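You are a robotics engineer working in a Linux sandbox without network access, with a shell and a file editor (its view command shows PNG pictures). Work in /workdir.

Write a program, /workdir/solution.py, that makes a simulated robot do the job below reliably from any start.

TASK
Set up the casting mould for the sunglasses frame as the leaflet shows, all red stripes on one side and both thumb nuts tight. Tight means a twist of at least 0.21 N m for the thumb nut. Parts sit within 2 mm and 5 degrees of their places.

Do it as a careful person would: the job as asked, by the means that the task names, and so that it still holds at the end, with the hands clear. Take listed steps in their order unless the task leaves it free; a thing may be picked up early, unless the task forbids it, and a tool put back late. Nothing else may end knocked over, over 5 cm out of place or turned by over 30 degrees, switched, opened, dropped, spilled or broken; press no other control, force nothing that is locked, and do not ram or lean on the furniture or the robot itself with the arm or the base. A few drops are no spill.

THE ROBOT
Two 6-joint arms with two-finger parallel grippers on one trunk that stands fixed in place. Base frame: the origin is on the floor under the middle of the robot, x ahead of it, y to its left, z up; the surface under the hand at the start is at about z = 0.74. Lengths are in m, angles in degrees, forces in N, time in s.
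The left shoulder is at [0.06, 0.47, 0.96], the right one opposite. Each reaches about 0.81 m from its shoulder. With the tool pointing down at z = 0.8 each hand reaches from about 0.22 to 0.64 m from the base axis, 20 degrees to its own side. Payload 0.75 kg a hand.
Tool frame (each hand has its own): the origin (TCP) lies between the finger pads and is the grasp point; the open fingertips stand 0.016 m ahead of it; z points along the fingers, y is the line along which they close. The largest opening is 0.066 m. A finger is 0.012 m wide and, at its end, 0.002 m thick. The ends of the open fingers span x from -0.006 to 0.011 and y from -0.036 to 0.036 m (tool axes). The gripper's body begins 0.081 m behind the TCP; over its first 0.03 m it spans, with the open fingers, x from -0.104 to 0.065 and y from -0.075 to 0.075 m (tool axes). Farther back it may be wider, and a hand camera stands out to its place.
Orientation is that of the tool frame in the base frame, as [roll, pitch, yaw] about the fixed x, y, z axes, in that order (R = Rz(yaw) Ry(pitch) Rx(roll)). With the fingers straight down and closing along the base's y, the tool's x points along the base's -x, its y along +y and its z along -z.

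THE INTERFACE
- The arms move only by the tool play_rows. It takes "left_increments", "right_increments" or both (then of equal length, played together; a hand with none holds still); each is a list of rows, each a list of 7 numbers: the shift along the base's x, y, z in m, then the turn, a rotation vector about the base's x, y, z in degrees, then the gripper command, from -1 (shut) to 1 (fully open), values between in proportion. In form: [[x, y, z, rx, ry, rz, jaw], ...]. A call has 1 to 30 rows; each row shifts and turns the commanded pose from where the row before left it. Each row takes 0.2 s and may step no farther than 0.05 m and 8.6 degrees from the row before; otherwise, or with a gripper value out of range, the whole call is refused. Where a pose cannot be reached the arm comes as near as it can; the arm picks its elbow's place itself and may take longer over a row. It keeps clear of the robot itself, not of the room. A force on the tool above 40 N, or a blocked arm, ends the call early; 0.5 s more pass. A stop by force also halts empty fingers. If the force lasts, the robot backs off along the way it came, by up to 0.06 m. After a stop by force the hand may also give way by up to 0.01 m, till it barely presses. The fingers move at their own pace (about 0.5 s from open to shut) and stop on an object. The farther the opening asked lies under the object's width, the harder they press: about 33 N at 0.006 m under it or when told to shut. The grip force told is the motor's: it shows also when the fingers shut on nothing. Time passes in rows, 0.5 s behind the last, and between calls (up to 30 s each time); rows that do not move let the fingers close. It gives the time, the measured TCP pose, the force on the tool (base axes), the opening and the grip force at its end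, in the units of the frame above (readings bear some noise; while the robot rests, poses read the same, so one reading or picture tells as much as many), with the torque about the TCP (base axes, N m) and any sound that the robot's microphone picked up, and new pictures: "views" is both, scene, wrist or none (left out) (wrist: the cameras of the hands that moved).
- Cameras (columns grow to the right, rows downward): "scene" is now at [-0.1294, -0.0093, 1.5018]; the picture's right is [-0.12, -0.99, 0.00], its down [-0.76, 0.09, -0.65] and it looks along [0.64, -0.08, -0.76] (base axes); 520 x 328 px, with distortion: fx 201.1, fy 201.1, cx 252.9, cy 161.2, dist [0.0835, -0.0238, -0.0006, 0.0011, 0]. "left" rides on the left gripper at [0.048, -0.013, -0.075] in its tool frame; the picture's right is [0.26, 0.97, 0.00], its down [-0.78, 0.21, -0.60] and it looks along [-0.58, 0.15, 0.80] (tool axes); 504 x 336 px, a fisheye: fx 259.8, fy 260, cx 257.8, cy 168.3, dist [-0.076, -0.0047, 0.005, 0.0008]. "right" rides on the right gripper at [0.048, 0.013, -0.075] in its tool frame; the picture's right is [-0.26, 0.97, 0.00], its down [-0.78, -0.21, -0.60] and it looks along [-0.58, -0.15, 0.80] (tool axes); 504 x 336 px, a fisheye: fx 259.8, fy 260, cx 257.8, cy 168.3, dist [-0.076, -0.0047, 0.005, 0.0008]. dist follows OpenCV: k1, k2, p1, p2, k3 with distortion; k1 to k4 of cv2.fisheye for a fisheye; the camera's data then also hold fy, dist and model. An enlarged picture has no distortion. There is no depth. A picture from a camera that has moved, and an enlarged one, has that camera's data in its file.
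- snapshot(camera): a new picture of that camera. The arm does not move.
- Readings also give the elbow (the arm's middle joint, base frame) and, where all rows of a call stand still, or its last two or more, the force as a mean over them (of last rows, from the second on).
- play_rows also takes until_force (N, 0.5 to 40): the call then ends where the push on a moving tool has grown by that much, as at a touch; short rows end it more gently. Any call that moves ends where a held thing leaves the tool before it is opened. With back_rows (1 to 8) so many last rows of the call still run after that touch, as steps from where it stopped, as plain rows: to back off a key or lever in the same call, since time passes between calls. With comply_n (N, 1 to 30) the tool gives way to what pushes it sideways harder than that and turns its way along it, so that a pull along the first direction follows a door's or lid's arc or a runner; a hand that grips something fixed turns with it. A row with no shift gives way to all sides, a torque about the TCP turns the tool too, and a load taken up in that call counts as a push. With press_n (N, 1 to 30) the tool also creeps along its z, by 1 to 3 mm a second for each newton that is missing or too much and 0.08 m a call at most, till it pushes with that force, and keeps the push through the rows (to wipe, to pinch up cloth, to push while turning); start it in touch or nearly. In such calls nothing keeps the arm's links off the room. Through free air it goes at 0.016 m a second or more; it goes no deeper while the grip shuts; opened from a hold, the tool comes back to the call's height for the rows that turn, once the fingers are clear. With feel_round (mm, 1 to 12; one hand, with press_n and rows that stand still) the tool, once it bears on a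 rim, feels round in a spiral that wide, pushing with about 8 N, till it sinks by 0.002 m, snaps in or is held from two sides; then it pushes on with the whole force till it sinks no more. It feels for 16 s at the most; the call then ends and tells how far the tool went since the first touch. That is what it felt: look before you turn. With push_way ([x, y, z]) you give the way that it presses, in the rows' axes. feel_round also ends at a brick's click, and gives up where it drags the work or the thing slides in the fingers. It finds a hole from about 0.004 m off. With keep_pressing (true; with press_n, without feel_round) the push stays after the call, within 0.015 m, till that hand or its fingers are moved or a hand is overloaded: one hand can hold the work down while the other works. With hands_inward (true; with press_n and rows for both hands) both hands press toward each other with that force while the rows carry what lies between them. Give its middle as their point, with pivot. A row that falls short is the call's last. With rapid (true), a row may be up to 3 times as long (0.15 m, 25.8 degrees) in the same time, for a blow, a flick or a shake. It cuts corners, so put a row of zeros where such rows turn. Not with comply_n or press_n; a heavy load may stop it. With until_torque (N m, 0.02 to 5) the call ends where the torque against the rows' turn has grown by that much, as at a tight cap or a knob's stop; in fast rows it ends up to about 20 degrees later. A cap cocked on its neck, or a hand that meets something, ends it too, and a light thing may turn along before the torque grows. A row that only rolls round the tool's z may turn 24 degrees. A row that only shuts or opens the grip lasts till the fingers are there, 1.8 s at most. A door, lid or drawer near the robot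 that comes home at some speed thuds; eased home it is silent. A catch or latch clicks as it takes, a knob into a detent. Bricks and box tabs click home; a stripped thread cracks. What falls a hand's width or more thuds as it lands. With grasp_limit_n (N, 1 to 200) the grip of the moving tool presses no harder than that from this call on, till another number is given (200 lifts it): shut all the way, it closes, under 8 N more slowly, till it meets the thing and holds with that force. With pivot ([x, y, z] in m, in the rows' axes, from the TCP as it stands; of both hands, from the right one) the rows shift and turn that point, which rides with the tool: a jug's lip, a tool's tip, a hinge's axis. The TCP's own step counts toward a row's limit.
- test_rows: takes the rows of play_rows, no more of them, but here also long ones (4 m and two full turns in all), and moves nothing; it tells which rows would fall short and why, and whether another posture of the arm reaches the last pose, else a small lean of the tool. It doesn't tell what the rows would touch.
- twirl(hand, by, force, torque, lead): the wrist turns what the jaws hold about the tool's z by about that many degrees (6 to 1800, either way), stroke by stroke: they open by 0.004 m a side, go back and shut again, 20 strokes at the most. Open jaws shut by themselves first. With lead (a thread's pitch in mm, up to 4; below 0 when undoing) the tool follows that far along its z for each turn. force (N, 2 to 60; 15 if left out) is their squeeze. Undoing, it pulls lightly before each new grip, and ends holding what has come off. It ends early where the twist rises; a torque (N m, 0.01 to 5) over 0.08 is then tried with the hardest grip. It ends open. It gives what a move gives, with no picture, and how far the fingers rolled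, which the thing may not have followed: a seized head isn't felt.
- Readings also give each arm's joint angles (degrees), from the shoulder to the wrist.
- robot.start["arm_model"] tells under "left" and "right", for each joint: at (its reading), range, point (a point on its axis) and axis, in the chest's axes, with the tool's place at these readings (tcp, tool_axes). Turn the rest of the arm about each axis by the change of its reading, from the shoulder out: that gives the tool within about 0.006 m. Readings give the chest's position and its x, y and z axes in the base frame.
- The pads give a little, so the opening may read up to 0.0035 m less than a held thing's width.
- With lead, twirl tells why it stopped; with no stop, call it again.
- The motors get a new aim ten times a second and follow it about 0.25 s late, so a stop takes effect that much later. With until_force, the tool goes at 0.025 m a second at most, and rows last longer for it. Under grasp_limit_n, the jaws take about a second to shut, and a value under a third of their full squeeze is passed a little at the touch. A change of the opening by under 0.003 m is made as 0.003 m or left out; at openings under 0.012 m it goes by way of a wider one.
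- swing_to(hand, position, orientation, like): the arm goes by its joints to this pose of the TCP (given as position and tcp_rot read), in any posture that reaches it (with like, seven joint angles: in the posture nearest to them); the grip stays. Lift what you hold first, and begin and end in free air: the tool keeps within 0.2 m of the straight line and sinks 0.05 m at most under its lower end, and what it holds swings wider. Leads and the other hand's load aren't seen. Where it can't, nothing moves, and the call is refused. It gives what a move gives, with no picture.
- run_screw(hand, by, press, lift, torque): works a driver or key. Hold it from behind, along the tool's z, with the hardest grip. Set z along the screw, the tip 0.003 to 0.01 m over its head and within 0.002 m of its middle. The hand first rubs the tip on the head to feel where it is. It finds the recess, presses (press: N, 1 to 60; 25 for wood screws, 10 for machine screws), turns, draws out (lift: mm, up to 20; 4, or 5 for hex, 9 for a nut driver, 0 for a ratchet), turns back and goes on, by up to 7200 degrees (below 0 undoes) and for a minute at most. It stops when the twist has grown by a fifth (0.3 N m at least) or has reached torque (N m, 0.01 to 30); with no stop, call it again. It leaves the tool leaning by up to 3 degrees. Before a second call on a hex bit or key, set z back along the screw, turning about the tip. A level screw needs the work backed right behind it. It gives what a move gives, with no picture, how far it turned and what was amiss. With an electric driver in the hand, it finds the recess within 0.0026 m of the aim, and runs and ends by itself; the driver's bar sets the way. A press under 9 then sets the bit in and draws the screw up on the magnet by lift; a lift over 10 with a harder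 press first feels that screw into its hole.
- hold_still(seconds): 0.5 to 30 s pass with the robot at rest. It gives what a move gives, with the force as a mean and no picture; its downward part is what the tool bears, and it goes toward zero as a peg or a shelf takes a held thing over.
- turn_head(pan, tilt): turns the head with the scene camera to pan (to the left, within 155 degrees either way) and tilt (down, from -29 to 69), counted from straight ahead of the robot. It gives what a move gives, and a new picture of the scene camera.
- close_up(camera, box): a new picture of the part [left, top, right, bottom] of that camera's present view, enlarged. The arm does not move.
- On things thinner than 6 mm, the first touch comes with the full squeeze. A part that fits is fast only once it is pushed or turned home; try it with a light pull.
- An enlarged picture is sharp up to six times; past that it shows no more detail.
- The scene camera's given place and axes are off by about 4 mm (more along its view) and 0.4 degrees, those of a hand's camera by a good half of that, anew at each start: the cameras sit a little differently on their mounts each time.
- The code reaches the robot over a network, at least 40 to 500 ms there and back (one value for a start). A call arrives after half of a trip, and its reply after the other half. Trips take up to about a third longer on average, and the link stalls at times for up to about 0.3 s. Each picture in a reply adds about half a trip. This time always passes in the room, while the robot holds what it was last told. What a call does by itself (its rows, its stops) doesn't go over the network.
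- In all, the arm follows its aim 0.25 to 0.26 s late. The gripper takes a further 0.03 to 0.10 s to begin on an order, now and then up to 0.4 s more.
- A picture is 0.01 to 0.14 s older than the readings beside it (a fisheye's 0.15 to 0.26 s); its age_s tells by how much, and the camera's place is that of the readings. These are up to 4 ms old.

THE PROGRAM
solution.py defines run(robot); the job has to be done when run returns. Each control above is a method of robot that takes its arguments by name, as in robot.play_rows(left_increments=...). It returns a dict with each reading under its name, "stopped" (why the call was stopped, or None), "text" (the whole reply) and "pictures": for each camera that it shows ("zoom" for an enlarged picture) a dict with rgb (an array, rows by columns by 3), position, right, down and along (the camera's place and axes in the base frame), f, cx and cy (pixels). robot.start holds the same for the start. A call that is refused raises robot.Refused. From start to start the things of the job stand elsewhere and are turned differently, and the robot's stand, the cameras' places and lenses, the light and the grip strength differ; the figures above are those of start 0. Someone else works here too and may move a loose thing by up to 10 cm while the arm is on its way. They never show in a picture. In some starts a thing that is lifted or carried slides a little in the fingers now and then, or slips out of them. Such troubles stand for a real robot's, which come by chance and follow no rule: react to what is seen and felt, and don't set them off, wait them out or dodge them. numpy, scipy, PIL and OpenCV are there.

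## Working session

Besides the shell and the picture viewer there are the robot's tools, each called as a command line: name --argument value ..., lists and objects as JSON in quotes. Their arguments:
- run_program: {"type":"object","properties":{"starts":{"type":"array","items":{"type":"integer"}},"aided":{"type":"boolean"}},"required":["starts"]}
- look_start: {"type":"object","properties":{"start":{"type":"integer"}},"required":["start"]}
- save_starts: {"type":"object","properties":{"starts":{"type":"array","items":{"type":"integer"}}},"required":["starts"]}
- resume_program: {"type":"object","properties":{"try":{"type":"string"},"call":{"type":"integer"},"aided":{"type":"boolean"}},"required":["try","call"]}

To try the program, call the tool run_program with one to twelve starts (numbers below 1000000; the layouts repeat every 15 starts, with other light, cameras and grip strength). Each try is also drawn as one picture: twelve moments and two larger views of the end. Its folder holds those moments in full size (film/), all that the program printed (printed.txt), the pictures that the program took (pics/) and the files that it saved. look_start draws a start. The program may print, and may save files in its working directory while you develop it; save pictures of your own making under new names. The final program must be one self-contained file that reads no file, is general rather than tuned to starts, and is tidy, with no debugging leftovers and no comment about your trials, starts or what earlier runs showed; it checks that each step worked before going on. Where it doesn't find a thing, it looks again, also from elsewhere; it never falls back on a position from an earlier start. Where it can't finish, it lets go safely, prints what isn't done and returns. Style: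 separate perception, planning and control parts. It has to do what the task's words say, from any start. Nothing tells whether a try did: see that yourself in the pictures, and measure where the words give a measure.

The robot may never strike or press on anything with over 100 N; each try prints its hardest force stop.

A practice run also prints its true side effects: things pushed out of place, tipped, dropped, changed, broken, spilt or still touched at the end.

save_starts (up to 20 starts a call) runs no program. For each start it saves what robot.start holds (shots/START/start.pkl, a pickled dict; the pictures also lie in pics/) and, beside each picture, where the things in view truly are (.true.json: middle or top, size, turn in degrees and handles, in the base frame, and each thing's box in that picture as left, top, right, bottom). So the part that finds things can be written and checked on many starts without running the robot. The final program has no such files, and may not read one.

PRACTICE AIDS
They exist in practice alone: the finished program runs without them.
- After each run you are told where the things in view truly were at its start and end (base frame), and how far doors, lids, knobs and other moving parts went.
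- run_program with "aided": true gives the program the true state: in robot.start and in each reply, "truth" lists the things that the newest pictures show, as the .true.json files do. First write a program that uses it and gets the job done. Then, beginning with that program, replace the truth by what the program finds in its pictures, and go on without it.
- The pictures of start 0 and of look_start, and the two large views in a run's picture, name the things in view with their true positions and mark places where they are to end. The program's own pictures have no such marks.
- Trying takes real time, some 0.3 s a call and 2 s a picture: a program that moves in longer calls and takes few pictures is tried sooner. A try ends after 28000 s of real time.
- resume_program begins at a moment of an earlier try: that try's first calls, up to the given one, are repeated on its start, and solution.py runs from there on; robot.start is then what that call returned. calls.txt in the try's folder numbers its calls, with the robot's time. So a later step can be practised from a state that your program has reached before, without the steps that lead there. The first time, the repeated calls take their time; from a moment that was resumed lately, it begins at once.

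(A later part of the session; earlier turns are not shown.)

```bash
cd /workdir; cat dev/harness.py; cat dev/rec.py
```

```text
import traceback,pickle,json,sys,numpy as np,cv2,glob
def over(P,bodies,others=()):
    im=P.data['rgb'].copy();_,uv,_=P.edge_points(bodies,others)
    for u,v in uv: im[int(round(v)),int(round(u))]=(255,0,255)
    return im
def saver(G,r):
    names={id(v):k for k,v in G.items() if isinstance(v,G['Kind']) or isinstance(v,G['Solid']) or isinstance(v,type) and v.__module__==G['Job'].__module__}
    names.update({id(v.solid):k+'.solid' for k,v in G.items() if isinstance(v,G['Kind'])})
    class P(pickle.Pickler):
        def persistent_id(s,o): return 'robot' if o is r else names.get(id(o))
    return P
def loader(G,r,path):
    class U(pickle.Unpickler):
        def persistent_load(s,k): return r if k=='robot' else G[k[:-6]].solid if k.endswith('.solid') else G[k]
    return U(open(path,'rb')).load()
def start(r,G):
    globals().update({k:G[k] for k in('MM','DEG','apply','inverse','to_twist','frame','rot_z','rotation_vector','Job','Hand','Thing','Move','Match')})
    P=saver(G,r)
    def save(J):
        pic=J.table.picture;pic.__dict__.pop('grain',None)
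        P(open('state_%04d.pk'%r.n,'wb')).dump(J);r.note('STATE',r.n)
    Job.save=save
    def report(s,what,thing=None,*a):
        out=[]
        for x in a:
            if isinstance(x,Match): out.append('sup %.2f n %d'%(x.support,x.count))
            elif isinstance(x,Move):
                q=[s.models[x.side].joints_for(p@x.grip.pose)/DEG for p in(x.start,x.end)];lean=[np.arccos(np.clip(-(p@x.grip.pose)[2,2],-1,1))/DEG for p in(x.start,x.end)]
                out.append('%s cost %.2f w%.0f final %s lean %.0f>%.0f q %s end %s'%(x.side,x.cost,x.grip.width/MM,x.final,*lean,q[1].round(0),(x.end[:3,3]/MM).round(0)))
            elif isinstance(x,np.ndarray) and x.shape==(6,): out.append('%s %s'%(x[:3]/MM,x[3:]/DEG))
            elif isinstance(x,Exception) and not isinstance(x,G['Trouble']): out.append('BUG %r %s'%(x,' < '.join('%s:%d'%(f.name,f.lineno) for f in traceback.extract_tb(x.__traceback__)[::-1])))
            else: out.append(str(x))
        r.note(' ',what,thing.kind.name if getattr(thing,'kind',None) else '',*out)
        if what in('step','stroke'): save(s)
        if what in('seat','nut') and r.truth: truth(r,s,thing.kind)
    G['Workplace'].report=report
    fit=G['fit']
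    def fit_(pictures,bodies,anchor,spread,others=(),**k):
        m=fit(pictures,bodies,anchor,spread,others,**k);who=sys._getframe(1).f_code.co_name
        if who not in('sight','lay_flat','survey'):
            t=to_twist(inverse(anchor)@m.motion@anchor);r.note('     fit',who,'mm',t[:3]/MM,'deg',t[3:]/DEG,'sup %.2f n %d'%(m.support,m.count))
            ims=[over(P,[(s,m.motion@p) for s,p in bodies],others) for P in pictures[:3]];r.show(who,np.hstack([np.pad(i,((0,504-len(i)),(0,0),(0,0))) for i in ims]))
        return m
    G['fit']=fit_;nu=Hand.nudge
    def nudge(s,goal,point,*a,**k):
        q0=s.q;o=nu(s,goal,point,*a,**k);e=s.error(goal,point)
        r.note('       nudge z%.1f'%(apply(goal,point)[2]/MM-740),'err',rot_z(-s.q[0])@e[:3]/MM,e[3:]/DEG,'dq',(s.q-q0)[:3]/DEG,'F',s.force.round(0),'w%.1f'%(s.width/MM))
        r.mark(goal=goal,point=point,q=s.q,aim=s.model.backward(s.command));return o
    Hand.nudge=nudge
    if r.start.get('time',0)>0.5:
        path=open('/workdir/exp/from.txt').read().strip();r.n=int(path[-7:-3]);J=loader(G,r,path);r.note('RESUMED',path);return J
    return Job(r)
def truth(r,J,kind=None):
    B=[t for t in r.truth or() if 'bolster' in t['name']]
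    r.note('TRUTH',*['%s %s'%(t['name'][:7],np.round(np.array(t['centre'])*1e3).astype(int)) for t in r.truth or() if kind is None or kind.name.split()[-1] in t['name'] and abs(t['centre'][1]+.07)<.15 or 'bolster' in t['name']])
import pickle,time,traceback,numpy as np,cv2,os,sys
def packed(r):
    r=dict(r);r.pop('truth',None)
    if r.get('pictures'): r['pictures']={k:{**p,'rgb':cv2.imencode('.jpg',p['rgb'],[1,96,cv2.IMWRITE_JPEG_SAMPLING_FACTOR,cv2.IMWRITE_JPEG_SAMPLING_FACTOR_444])[1]} for k,p in r['pictures'].items()}
    return r
class Rec:
    """records every call of the robot"""
    def __init__(s,robot):
        s._r=robot;s.start=robot.start;s.Refused=robot.Refused;s.tag='';s.t0=time.time();s.notes=open('notes.txt','w',buffering=1);s.now=robot.start.get('time',0)
        s.f=open('log.pk','wb');s.n=0;s.last=dict(name='start',tag='',r=packed(robot.start));s.truth=robot.start.get('truth');s.all_truth={}
    def note(s,*a): print('[%d|%.0f|%.0f|%.0f]'%(s.n,s.now,time.time()-s.t0,time.process_time()),*a,file=s.notes)
    def mark(s,**kw): s.last.update(kw)
    def show(s,name,im): cv2.imwrite('dbg_%04d_%s.jpg'%(s.n,name),im[...,::-1],[1,88])
    def flush(s): pickle.dump(s.last,s.f);s.f.flush()
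    def __getattr__(s,name):
        def f(**kw):
            r=getattr(s._r,name)(**kw);s.now=r.get('time',s.now);s.flush();s.n+=1;s.truth=r.get('truth') or s.truth
            for t in r.get('truth') or (): s.all_truth[t['name'],tuple(t['centre'])]=t
            s.last=dict(name=name,tag=s.tag,kw=kw,r=packed(r),wall=time.time()-s.t0)
            if r.get('stopped'): s.note('STOPPED',name,r['stopped'])
            snd=[l for l in r['text'].split('\n') if 'sound' in l or 'heard' in l]
            if snd: s.note('SOUND',snd)
            return r
        return f
def guarded(robot,body):
    np.set_printoptions(precision=2,suppress=True,linewidth=200);cv2.setNumThreads(1)
    r=Rec(robot);r.note(os.getcwd())
    try: body(r)
    except BaseException: r.note('FAIL',' < '.join('%s:%d'%(f.name,f.lineno) for f in traceback.extract_tb(sys.exc_info()[2])[:1:-1]),repr(sys.exc_info()[1]))
    finally: r.note('end');r.flush()
```

```bash
cd /workdir; cat src/a_base.py; cat src/e_survey.py
```

```text
"""Sets up the casting mould for the sunglasses frame, in the order of its leaflet.

The file has five parts: geometry and models, perception, planning, control and the job.
Poses are 4 x 4 matrices in the base frame, in metres. Shapes are drawn in millimetres.
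"""
import functools
import itertools

import cv2
import numpy as np
from scipy import ndimage
from scipy.sparse.csgraph import dijkstra
from scipy.spatial import ConvexHull
from scipy.spatial.transform import Rotation

MM = 1e-3
DEG = np.pi / 180
TABLE = 0.74
UP = np.array([0.0, 0.0, 1.0])
SIDES = ("right", "left")
SHOULDER, ELBOW = 1, 2
OPEN = 0.066


class Trouble(Exception):
    """A step did not work as planned."""


# ======================================================================================
# Geometry and models
# ======================================================================================

def unit(v):
    return v / (np.linalg.norm(v, axis=-1, keepdims=True) + 1e-12)


def rot_x(a):
    c, s = np.cos(a), np.sin(a)
    return np.array([[1, 0, 0], [0, c, -s], [0, s, c]])


def rot_y(a):
    c, s = np.cos(a), np.sin(a)
    return np.array([[c, 0, s], [0, 1, 0], [-s, 0, c]])


def rot_z(a):
    c, s = np.cos(a), np.sin(a)
    return np.array([[c, -s, 0], [s, c, 0], [0, 0, 1]])


def rotation(vector):
    return cv2.Rodrigues(np.asarray(vector, float))[0]


def rotation_vector(matrix):
    return Rotation.from_matrix(matrix).as_rotvec()


def frame(axes=None, place=(0, 0, 0)):
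    pose = np.eye(4)
    if axes is not None:
        pose[:3, :3] = axes
    pose[:3, 3] = place
    return pose


def flat_frame(x, y, z, yaw):
    return frame(rot_z(yaw), (x, y, z))


def inverse(pose):
    return frame(pose[:3, :3].T, -pose[:3, :3].T @ pose[:3, 3])


def apply(pose, points):
    """Points carried by a pose, or by each of a stack of poses."""
    if pose.ndim > 2:
        return points @ pose[:, :3, :3].transpose(0, 2, 1) + pose[:, None, :3, 3]
    return points @ pose[:3, :3].T + pose[:3, 3]


def carried(motion, bodies):
    """Bodies, each a solid with its pose, after a motion."""
    return [(solid, motion @ pose) for solid, pose in bodies]


def shifted(pose, shift):
    pose = pose.copy()
    pose[..., :3, 3] += shift
    return pose


def raised(pose, height):
    return shifted(pose, UP * height)


def from_twist(twist):
    """The pose, or stack of poses, for a shift and a rotation vector."""
    pose = np.tile(np.eye(4), twist.shape[:-1] + (1, 1))
    pose[..., :3, :3] = Rotation.from_rotvec(twist[..., 3:]).as_matrix() if twist.ndim > 1 else rotation(twist[3:])
    pose[..., :3, 3] = twist[..., :3]
    return pose


def to_twist(pose):
    return np.r_[pose[:3, 3], rotation_vector(pose[:3, :3])]


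def yaw_of(pose):
    return np.arctan2(pose[1, 0], pose[0, 0])


def wrapped(angle):
    return (angle + np.pi) % (2 * np.pi) - np.pi


def tool_axes(heading, lean, spin):
    """Fingers down, leaning their tips towards the heading, rolled about their own axis."""
    return rot_z(heading) @ rot_y(-lean) @ np.diag([-1.0, 1, -1]) @ rot_z(spin)


def between(start, goal, step):
    """Poses on the straight way from one to the other, the first left out."""
    shift, turn = goal[:3, 3] - start[:3, 3], rotation_vector(goal[:3, :3] @ start[:3, :3].T)
    count = int(max(np.linalg.norm(shift), 0.1 * np.linalg.norm(turn)) / step) + 1
    return [frame(rotation(turn * share) @ start[:3, :3], start[:3, 3] + shift * share)
            for share in np.linspace(0, 1, count + 1)[1:]]


def camera_frame(picture):
    u, _, v = np.linalg.svd(np.stack([picture["right"], picture["down"], picture["along"]], 1))
    return frame(u @ v, picture["position"])


class ArmModel:
    """Kinematics of one arm, with the errors of its joint readings, of its gripper's place and of its camera's aim."""

    UPPER, FORE, HAND = np.array([0.06, 0, 0.3]), 0.3, 0.2
    HAND_TO_TOOL = np.array([[0, 0, 1.0], [0, 1, 0], [-1, 0, 0]])
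    LOW = np.array([-165, -95, 31, -165, 12, -166]) * DEG
    HIGH = np.array([165, 67, 168, 165, 119, 166]) * DEG

    def __init__(self, side, start):
        self.side = side
        self.shoulder = np.array([0.06, 0.47 if side == "left" else -0.47, 0.96])
        tool = frame(np.array(start["arm_model"][side]["tool_axes"]).T, start[side + "_position"])
        tool[:3, :3] = rotation(rotation_vector(tool[:3, :3]))
        self.given_mount = inverse(tool) @ camera_frame(start["pictures"][side])
        self.seen_mount = self.given_mount
        self.errors = np.zeros(12)

    @property
    def mount(self):
        """The camera's pose on the tool, turned so that it still sees the fingertips where it did."""
        return frame(rotation(self.errors[9:]), PINCH) @ shifted(self.seen_mount, -PINCH)

    def chain(self, q):
        """A point on each joint's axis, the axes, and the tool's pose."""
        upper = rot_z(q[0]) @ rot_y(q[1])
        elbow = self.shoulder + upper @ self.UPPER
        fore = upper @ rot_y(q[2] - np.pi / 2) @ rot_x(q[3])
        wrist = elbow + self.FORE * fore[:, 0]
        hand = fore @ rot_y(q[4]) @ rot_x(q[5])
        points = np.array([self.shoulder, self.shoulder, elbow, wrist, wrist, wrist])
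        axes = np.array([UP, upper[:, 1], upper[:, 1], fore[:, 0], fore[:, 1], hand[:, 0]])
        return points, axes, frame(hand @ self.HAND_TO_TOOL, wrist + self.HAND * hand[:, 0])

    def forward(self, q):
        return self.chain(q)[2]

    def backward(self, pose):
        """Joint angles for a pose or a stack of them; beyond its reach the arm is taken as stretched out."""
        x, y, z = np.moveaxis(pose[..., :3, 3] - self.HAND * pose[..., :3, 2] - self.shoulder, -1, 0)
        upper, bend = np.linalg.norm(self.UPPER), np.arctan2(self.UPPER[0], self.UPPER[2])
        span = np.clip(np.sqrt(x * x + y * y + z * z), 0.01, upper + self.FORE - 1e-9)
        at_shoulder = np.arccos((upper ** 2 + span ** 2 - self.FORE ** 2) / (2 * upper * span))
        at_elbow = np.arccos((upper ** 2 + self.FORE ** 2 - span ** 2) / (2 * upper * self.FORE))
        q0 = np.arctan2(y, x)
        q1 = np.pi / 2 - np.arctan2(z, np.hypot(x, y)) - at_shoulder - bend
        q2 = np.pi - at_elbow + bend
        c, s, level, drop = np.cos(q0), np.sin(q0), np.sin(q1 + q2), -np.cos(q1 + q2)
        fore = np.array([[c * level, s * level, -drop], [-s, c, 0 * c], [c * drop, s * drop, level]])
        m = np.moveaxis(fore, (0, 1), (-2, -1)) @ pose[..., :3, :3] @ self.HAND_TO_TOOL.T
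        return np.stack([q0, q1, q2, np.arctan2(m[..., 1, 0], -m[..., 2, 0]), np.arccos(np.clip(m[..., 0, 0], -1, 1)),
                         np.arctan2(m[..., 0, 1], m[..., 0, 2])], -1)

    def load(self, q):
        """The torque of the arm's own weight on each joint."""
        points, axes, tool = self.chain(q)
        shoulder, elbow, wrist = points[1:4]
        weights = ((7.7, shoulder + 0.68 * (elbow - shoulder)), (7.2, elbow + 0.63 * (wrist - elbow)),
                   (8.0, wrist + 0.105 * tool[:3, 2]))
        borne = np.array([[1, 1, 0, 0, 0, 0], [1, 1, 1, 0, 0, 0], [1, 1, 1, 1, 1, 1]])
        return sum(on * weight * (np.cross(UP, place - points) * axes).sum(1)
                   for on, (weight, place) in zip(borne, weights))

    def true_chain(self, q):
        points, axes, tool = self.chain(q + self.errors[:6])
        return points, axes, tool @ frame(None, self.errors[6:9])

    def true_pose(self, q):
        return self.true_chain(q)[2]

    def joints_for(self, pose):
        """The readings at which the tool truly has this pose."""
        return self.backward(pose @ frame(None, -self.errors[6:9])) - self.errors[:6]

    def posture(self, goal, point, q, held):
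        """Readings near q that bring a point of the tool to its goal with some joints held; the tool leans for it."""
        free = ~np.isin(np.arange(6), held)
        weights = np.r_[1 / MM, 1 / MM, free[SHOULDER] / MM, np.array([0.1, 0.1, 0.3]) / DEG]
        for _ in range(4):
            points, axes, tool = self.true_chain(q)
            jacobian = np.r_[np.cross(axes, apply(tool, point) - points).T, axes.T] * free
            miss = np.r_[apply(goal, point) - apply(tool, point), rotation_vector(goal[:3, :3] @ tool[:3, :3].T)]
            q = q + np.linalg.lstsq(jacobian * weights[:, None], miss * weights, rcond=1e-6)[0]
        return q

    def leeway(self, q):
        """How far inside their limits the joints are."""
        return np.minimum(q - self.LOW, self.HIGH - q)

    def reaches(self, pose):
        return self.leeway(self.joints_for(pose)).min(-1) > 0

    def joints_at(self, picture):
        return self.backward(camera_frame(picture) @ inverse(self.given_mount))


class TableMap:
    """The scene picture laid flat on the table, with its tints counted from the table's own."""

    CELL, CORNER, CELLS = 2.5 * MM, np.array([0.15, -0.8]), (360, 600)

    def __init__(self, picture):
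        self.picture = picture
        self.places = self.CORNER + self.CELL * np.moveaxis(np.indices(self.CELLS), 0, -1)
        tints = self.tints_at(0, 0)
        middle = tints[(np.abs(self.places - [0.55, -0.05]) < [0.2, 0.42]).all(-1)]
        counts, *bins = np.histogram2d(middle[:, 0], middle[:, 1], 100, [(-0.6, 0.6)] * 2)
        peak = np.unravel_index(ndimage.gaussian_filter(counts, 1.5).argmax(), counts.shape)
        self.tint = np.median(middle[np.hypot(middle[:, 0] - bins[0][peak[0]], middle[:, 1] - bins[1][peak[1]]) < 0.04], axis=0)
        regions, _ = ndimage.label(ndimage.binary_opening(likeness(tints - self.tint, "table") > 0.3, iterations=2))
        self.bare = regions == np.bincount(regions[regions > 0]).argmax()
        self.top = self.covered_by(self.places[self.bare])

    def covered_by(self, points):
        """The cells within the points' convex hull."""
        cells = np.round((points[:, 1::-1] - self.CORNER[::-1]) / self.CELL).astype(np.int32)
        return cv2.fillConvexPoly(np.zeros(self.CELLS, np.uint8), cv2.convexHull(cells), 1) > 0

    def tints_at(self, height, white):
        points = np.dstack([self.places, np.full(self.CELLS, TABLE + height)])
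        return self.picture.sample(self.picture.tints, self.picture.pixels(points)) - np.float32(white)

    def rectangles(self, colour, height, size, count=1):
        """The poses on the table of the patches of this colour that are most like a rectangle of this size."""
        patch = likeness(self.tints_at(height, self.tint), colour) * self.top
        cells = np.round(np.array(size) / self.CELL).astype(int) | 1
        found, merits = [], []
        for yaw in np.arange(-180, -90 if size[0] == size[1] else 0, 2):
            turn = cv2.getRotationMatrix2D((300, 180), -yaw, 1) + [[0, 0, 50], [0, 0, 170]]
            turned = cv2.warpAffine(patch, turn, (700, 700))
            inner, outer = (cv2.boxFilter(turned, -1, (cells[::-1] + grow).tolist(), normalize=False) for grow in (0, 8))
            merit = inner / cells.prod() - (outer - inner) / ((cells + 8).prod() - cells.prod())
            for _ in range(count):
                _, best, _, spot = cv2.minMaxLoc(merit)
                cv2.circle(merit, spot, int(cells.min()), 0, -1)
                found.append([*(self.CORNER + self.CELL * (cv2.invertAffineTransform(turn) @ [*spot, 1])[::-1]), yaw * DEG])
                merits.append(best)
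        merits = np.where(np.array(merits) > 0.12, merits, -np.inf)
        return [flat_frame(x, y, TABLE, yaw) for x, y, yaw in distinct(np.array(found), merits, [min(size), min(size), np.inf], count)]

    def uprights(self, bolster, things):
        """The wall at the table's right edge and the leaflet that stands behind the bolster."""
        x, y = np.moveaxis(self.places - bolster[:2, 3], -1, 0)
        edge = self.places[self.top & (np.abs(x) < 0.1), 1].min()
        found = [Thing(Solid(20).prism(box(1400, 100, 0, 0, -50), 0, 700).finish(), flat_frame(0.3, edge, TABLE, 0), colours=COLOURS)]
        covered = ~self.bare & (x > 0.06) & (x < 0.36) & (np.abs(y) < 0.45)
        for thing in things:
            covered &= ~self.covered_by(apply(thing.pose, 1.1 * thing.solid.corners))
        regions, count = ndimage.label(ndimage.binary_opening(covered, np.ones((21, 21))))
        if count:
            foot = self.places[regions == np.bincount(regions[regions > 0]).argmax()] / MM
            foot = foot[ConvexHull(foot).vertices]
            found.append(Thing(Solid(20).loft([(foot, 0), (foot + [50, 0], 320)]).finish(), frame(None, UP * TABLE), colours=COLOURS))
        return found


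def lay_flat(pictures, thing, others, white):
    """Refines a large thing's place, and tells its front from its back by its edges and its stripe."""
    options = []
    for turn in (0, np.pi)[:1 + (thing.solid.stripe is not None)]:
        pose = thing.pose @ frame(rot_z(turn))
        match = fit(pictures, [(thing.solid, pose)], pose, np.r_[5 * MM, 5 * MM, 0.3 * MM, 0.05 * DEG, 0.05 * DEG, 1.5 * DEG], others)
        pose, merit = match.motion @ pose, match.support
        if thing.solid.stripe is not None:
            stripe = apply(pose, thing.solid.stripe + np.outer(np.linspace(-20, 20, 9), [MM, 0, 0]))
            merit += np.clip(pictures[0].sample(pictures[0].tints, pictures[0].pixels(stripe))[:, 0].mean() - white[0], 0.2, 0.6)
        options.append((merit, flat_frame(*pose[:2, 3], thing.pose[2, 3], yaw_of(pose))))
    thing.pose = max(options, key=lambda option: option[0])[1]


class Volume:
    """How much each cell of the space over a patch of the table looks like a colour, in the enlarged pictures of it."""

    CELL, LAYERS = 1.25 * MM, 64

    def __init__(self, pictures, whites, low, high, colour, known):
        self.corner, self.shape = np.r_[low, TABLE], np.r_[((high - low) / self.CELL).astype(int), self.LAYERS]
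        alike = [thing.body for thing in known if colour in thing.colours or thing.solid.radius < 0.05]
        total = np.zeros((self.LAYERS, *self.shape[:2], 2), np.uint8)
        for picture in pictures:
            free = picture.free_of(picture.blockers + alike) * (1 - 0.6 * picture.tints[..., 3])
            image = np.uint8(10 * np.dstack([free * likeness(picture.tints - whites[picture.camera], colour), free]) + 0.5)
            lens = np.r_[np.c_[np.diag(picture.focal), picture.centre], [UP]] @ inverse(picture.pose)[:3]
            for k, layer in enumerate(total):
                plane = np.c_[[0, self.CELL, 0, 0], [self.CELL, 0, 0, 0], [*(self.corner + UP * k * self.CELL), 1]]
                cv2.add(layer, cv2.warpPerspective(image, lens @ plane, layer.shape[1::-1], flags=cv2.WARP_INVERSE_MAP), layer)
        self.belief = np.dstack([layer[..., 0] / (layer[..., 1] + np.float32(8)) for layer in total])
        self.floor = np.full(self.shape[:2], TABLE)
        for thing in [thing for thing in known if thing.solid.radius > 0.11]:
            corners = apply(thing.pose, thing.solid.pieces[0])
            outline = cv2.convexHull(np.round((corners - self.corner)[:, 1::-1] / self.CELL).astype(np.int32))
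            under = cv2.fillConvexPoly(np.zeros(self.shape[:2], np.uint8), outline, 1) > 0
            self.floor[under] = np.maximum(self.floor[under], corners[:, 2].max())

    def cells(self, points):
        return tuple(np.moveaxis(((points - self.corner) / self.CELL + 0.5).astype(int).clip(0, self.shape - 1), -1, 0))

    def merit(self, kind, poses):
        """How well the part, at each pose, is filled with its colour and bounded by something else."""
        inner, outer = (self.belief[self.cells(apply(poses, points))].mean(1) for points in kind.probes)
        return inner - 0.6 * outer

    def peaks(self, kind, count):
        """The places where a part of this kind may be."""
        sizes = np.ptp(kind.probes[0], axis=0)
        width = max(int(sizes[:2].min() * 0.7 / self.CELL), 3)
        layers = np.ascontiguousarray(self.belief[..., 2::2])
        peak = cv2.blur(layers, (width, width)) - 0.6 * cv2.blur(layers, (3 * width, 3 * width))
        heights = TABLE + self.CELL * np.arange(2, self.LAYERS, 2) - self.floor[..., None]
        peak *= (heights > 1 * MM) & (heights < kind.height + 10 * MM)
        cells = np.argwhere((peak == peak.max(2, keepdims=True)) & (peak > 0.06))
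        places = self.corner + (cells * [1, 1, 2] + [0, 0, 2]) * self.CELL
        return distinct(places, peak[tuple(cells.T)], [max(kind.solid.radius, 10 * MM)] * 2 + [1], count)

    def settled(self, kind, poses, lifts):
        points = apply(poses, kind.solid.cloud[::len(kind.solid.cloud) // 70])
        floors = self.floor[self.cells(points)[:2]]
        return shifted(poses, UP * (lifts * (floors.min(1) > TABLE) - (points[..., 2] - floors).min(1))[:, None])

    def guesses(self, kind, place, chance):
        """Poses near a place that suit the colours, their merits, and whether they stand (0), lie (1) or lean (2)."""
        seeds = [(rot_z(yaw) @ rest[:3, :3], lift, min(k, 1)) for k, rest in enumerate(kind.rests)
                 for lift in (0, -7 * MM, 7 * MM)[:1 + 2 * (k == 0)]
                 for yaw in np.arange(0, 360, 360 if kind.round and abs(rest[2, 2]) > 0.99 else 30) * DEG]
        seeds += [(axes, 0, 2) for axes in Rotation.random(60, chance).as_matrix()]
        axes, lifts, sorts = map(np.array, zip(*seeds))
        centres, tries = np.tile(place, (len(seeds), 1)), 24
        for step in (1, 0.7, 0.5, 0.35, 0.25, 0.15, 0.1):
            jolts = chance.normal(size=(len(seeds), tries, 6)) * step * (np.arange(tries) > 0)[:, None]
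            jolts[..., 3:5] *= (sorts == 2)[:, None, None]
            poses = from_twist((jolts * np.repeat([0.3 * kind.solid.radius, 0.2], 3)).reshape(-1, 6))
            poses[:, :3, :3] = poses[:, :3, :3] @ np.repeat(axes, tries, 0)
            poses[:, :3, 3] += np.repeat(centres, tries, 0) - poses[:, :3, :3] @ kind.probes[0].mean(0)
            poses = self.settled(kind, poses, np.repeat(lifts, tries))
            merits = self.merit(kind, poses).reshape(-1, tries)
            best = poses[merits.argmax(1) + tries * np.arange(len(seeds))]
            axes, centres = best[:, :3, :3], apply(best, kind.probes[0].mean(0)[None])[:, 0]
        return best, merits.max(1), sorts


def apart(kind, pose, others):
    """How far a part at one pose is from being at each of the others, by its farthest point."""
    ends = kind.solid.middle + kind.solid.radius * np.r_[np.eye(3), -np.eye(3)][2::3 if kind.round else 1]
    alike = kind.alike[::ROUND] if kind.round else kind.alike
    return np.linalg.norm(apply(others, ends)[:, None] - apply(pose @ alike, ends), axis=-1).max(-1).min(-1)


def levelled(kind, pose):
    """The pose, set right if it is nearly one in which the part rests."""
    ups = np.einsum("aij,rj->ari", (pose @ kind.alike)[:, :3, :3], kind.rests[:, 2, :3]).reshape(-1, 3)
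    up, middle = ups[ups[:, 2].argmax()], frame(None, apply(pose, kind.solid.middle))
    return middle @ frame(rotation(np.cross(up, UP))) @ inverse(middle) @ pose if up[2] > np.cos(4 * DEG) else pose


def pick_out(kind, count, volume, pictures, known, chance):
    """Up to so many parts of one kind, those that the pictures show best."""

    def judged(pose, spread):
        middle = apply(pose, kind.solid.middle)
        views = [picture for picture in pictures if picture.inside(picture.pixels(middle)) and not picture.blocked(middle[None])[0]]
        near = [thing.body for thing in known if thing.solid.distance(apply(inverse(thing.pose), middle[None]), 0.04) < 0.04]
        match = align(views, [(kind.solid, pose)], frame(None, middle), np.array(spread) * np.repeat([MM, DEG], 3), (14, 8, 4, 2), near)
        pose = match.motion @ pose
        askew = np.arccos((pose @ kind.alike)[:, 2, 2].max().clip(-1, 1))
        return (match.support * match.count / (match.count + 20) * (len(views) > 1) + 0.5 * volume.merit(kind, pose[None])[0]
                - 0.02 * min(askew / (20 * DEG), 1) - 0.03 * (askew > 100 * DEG)), pose

    guesses = [volume.guesses(kind, place, chance) for place in volume.peaks(kind, count + (7 if kind.colour == "pale" else 4))]
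    least = 0.45 * min(sorted((merits.max() for _, merits, _ in guesses), reverse=True)[:count], default=0)
    options, found = [], []
    for poses, merits, sorts in guesses:
        merits[merits < max(least, merits.max() - 0.2)] = -np.inf
        for sort in [0] * 6 + [1] * 4 + [2] * (20 if kind.cap < kind.height else 5):
            best = np.where(sorts == sort, merits, -np.inf)
            if np.isfinite(best.max()):
                options.append(judged(poses[best.argmax()], [2, 2, 1, 2, 2, 10] if sort < 2 else [2, 2, 2, 8, 8, 8]))
                merits[apart(kind, poses[best.argmax()], poses) < 3 * MM] = -np.inf
    middle = frame(None, kind.solid.middle)
    while options and len(found) < count:
        pose = max(options, key=lambda option: option[0])[1]
        turns = [middle @ frame(np.diag(signs)) @ inverse(middle) for signs in ((1, 1, 1), (1, -1, -1), (-1, 1, -1), (-1, -1, 1))]
        score, pose = max((judged(pose @ turn, [2, 2, 2, 5, 5, 5]) for turn in turns), key=lambda option: option[0])
        thing = Thing(kind.solid, levelled(kind, pose), kind)
        thing.score = score
        found.append(thing)
        options = [option for option in options
                   if np.linalg.norm(apply(option[1], kind.solid.middle) - thing.middle) > min(1.2 * kind.solid.radius, 0.02)]
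    return [thing for thing in found if thing.score > 0.66]


def table_tint(pictures, table):
    """The table's tint as one camera sees it."""
    places = table.places[ndimage.binary_erosion(table.bare, iterations=6)][::7]
    points, tints = np.c_[places, np.full(len(places), TABLE)], []
    for picture in pictures:
        shown = points[picture.inside(picture.pixels(points))]
        tints.append(picture.sample(picture.tints, picture.pixels(shown[~picture.blocked(shown)])))
    return np.median(np.concatenate(tints), axis=0) * np.float32([1, 1, 1, 0])
```

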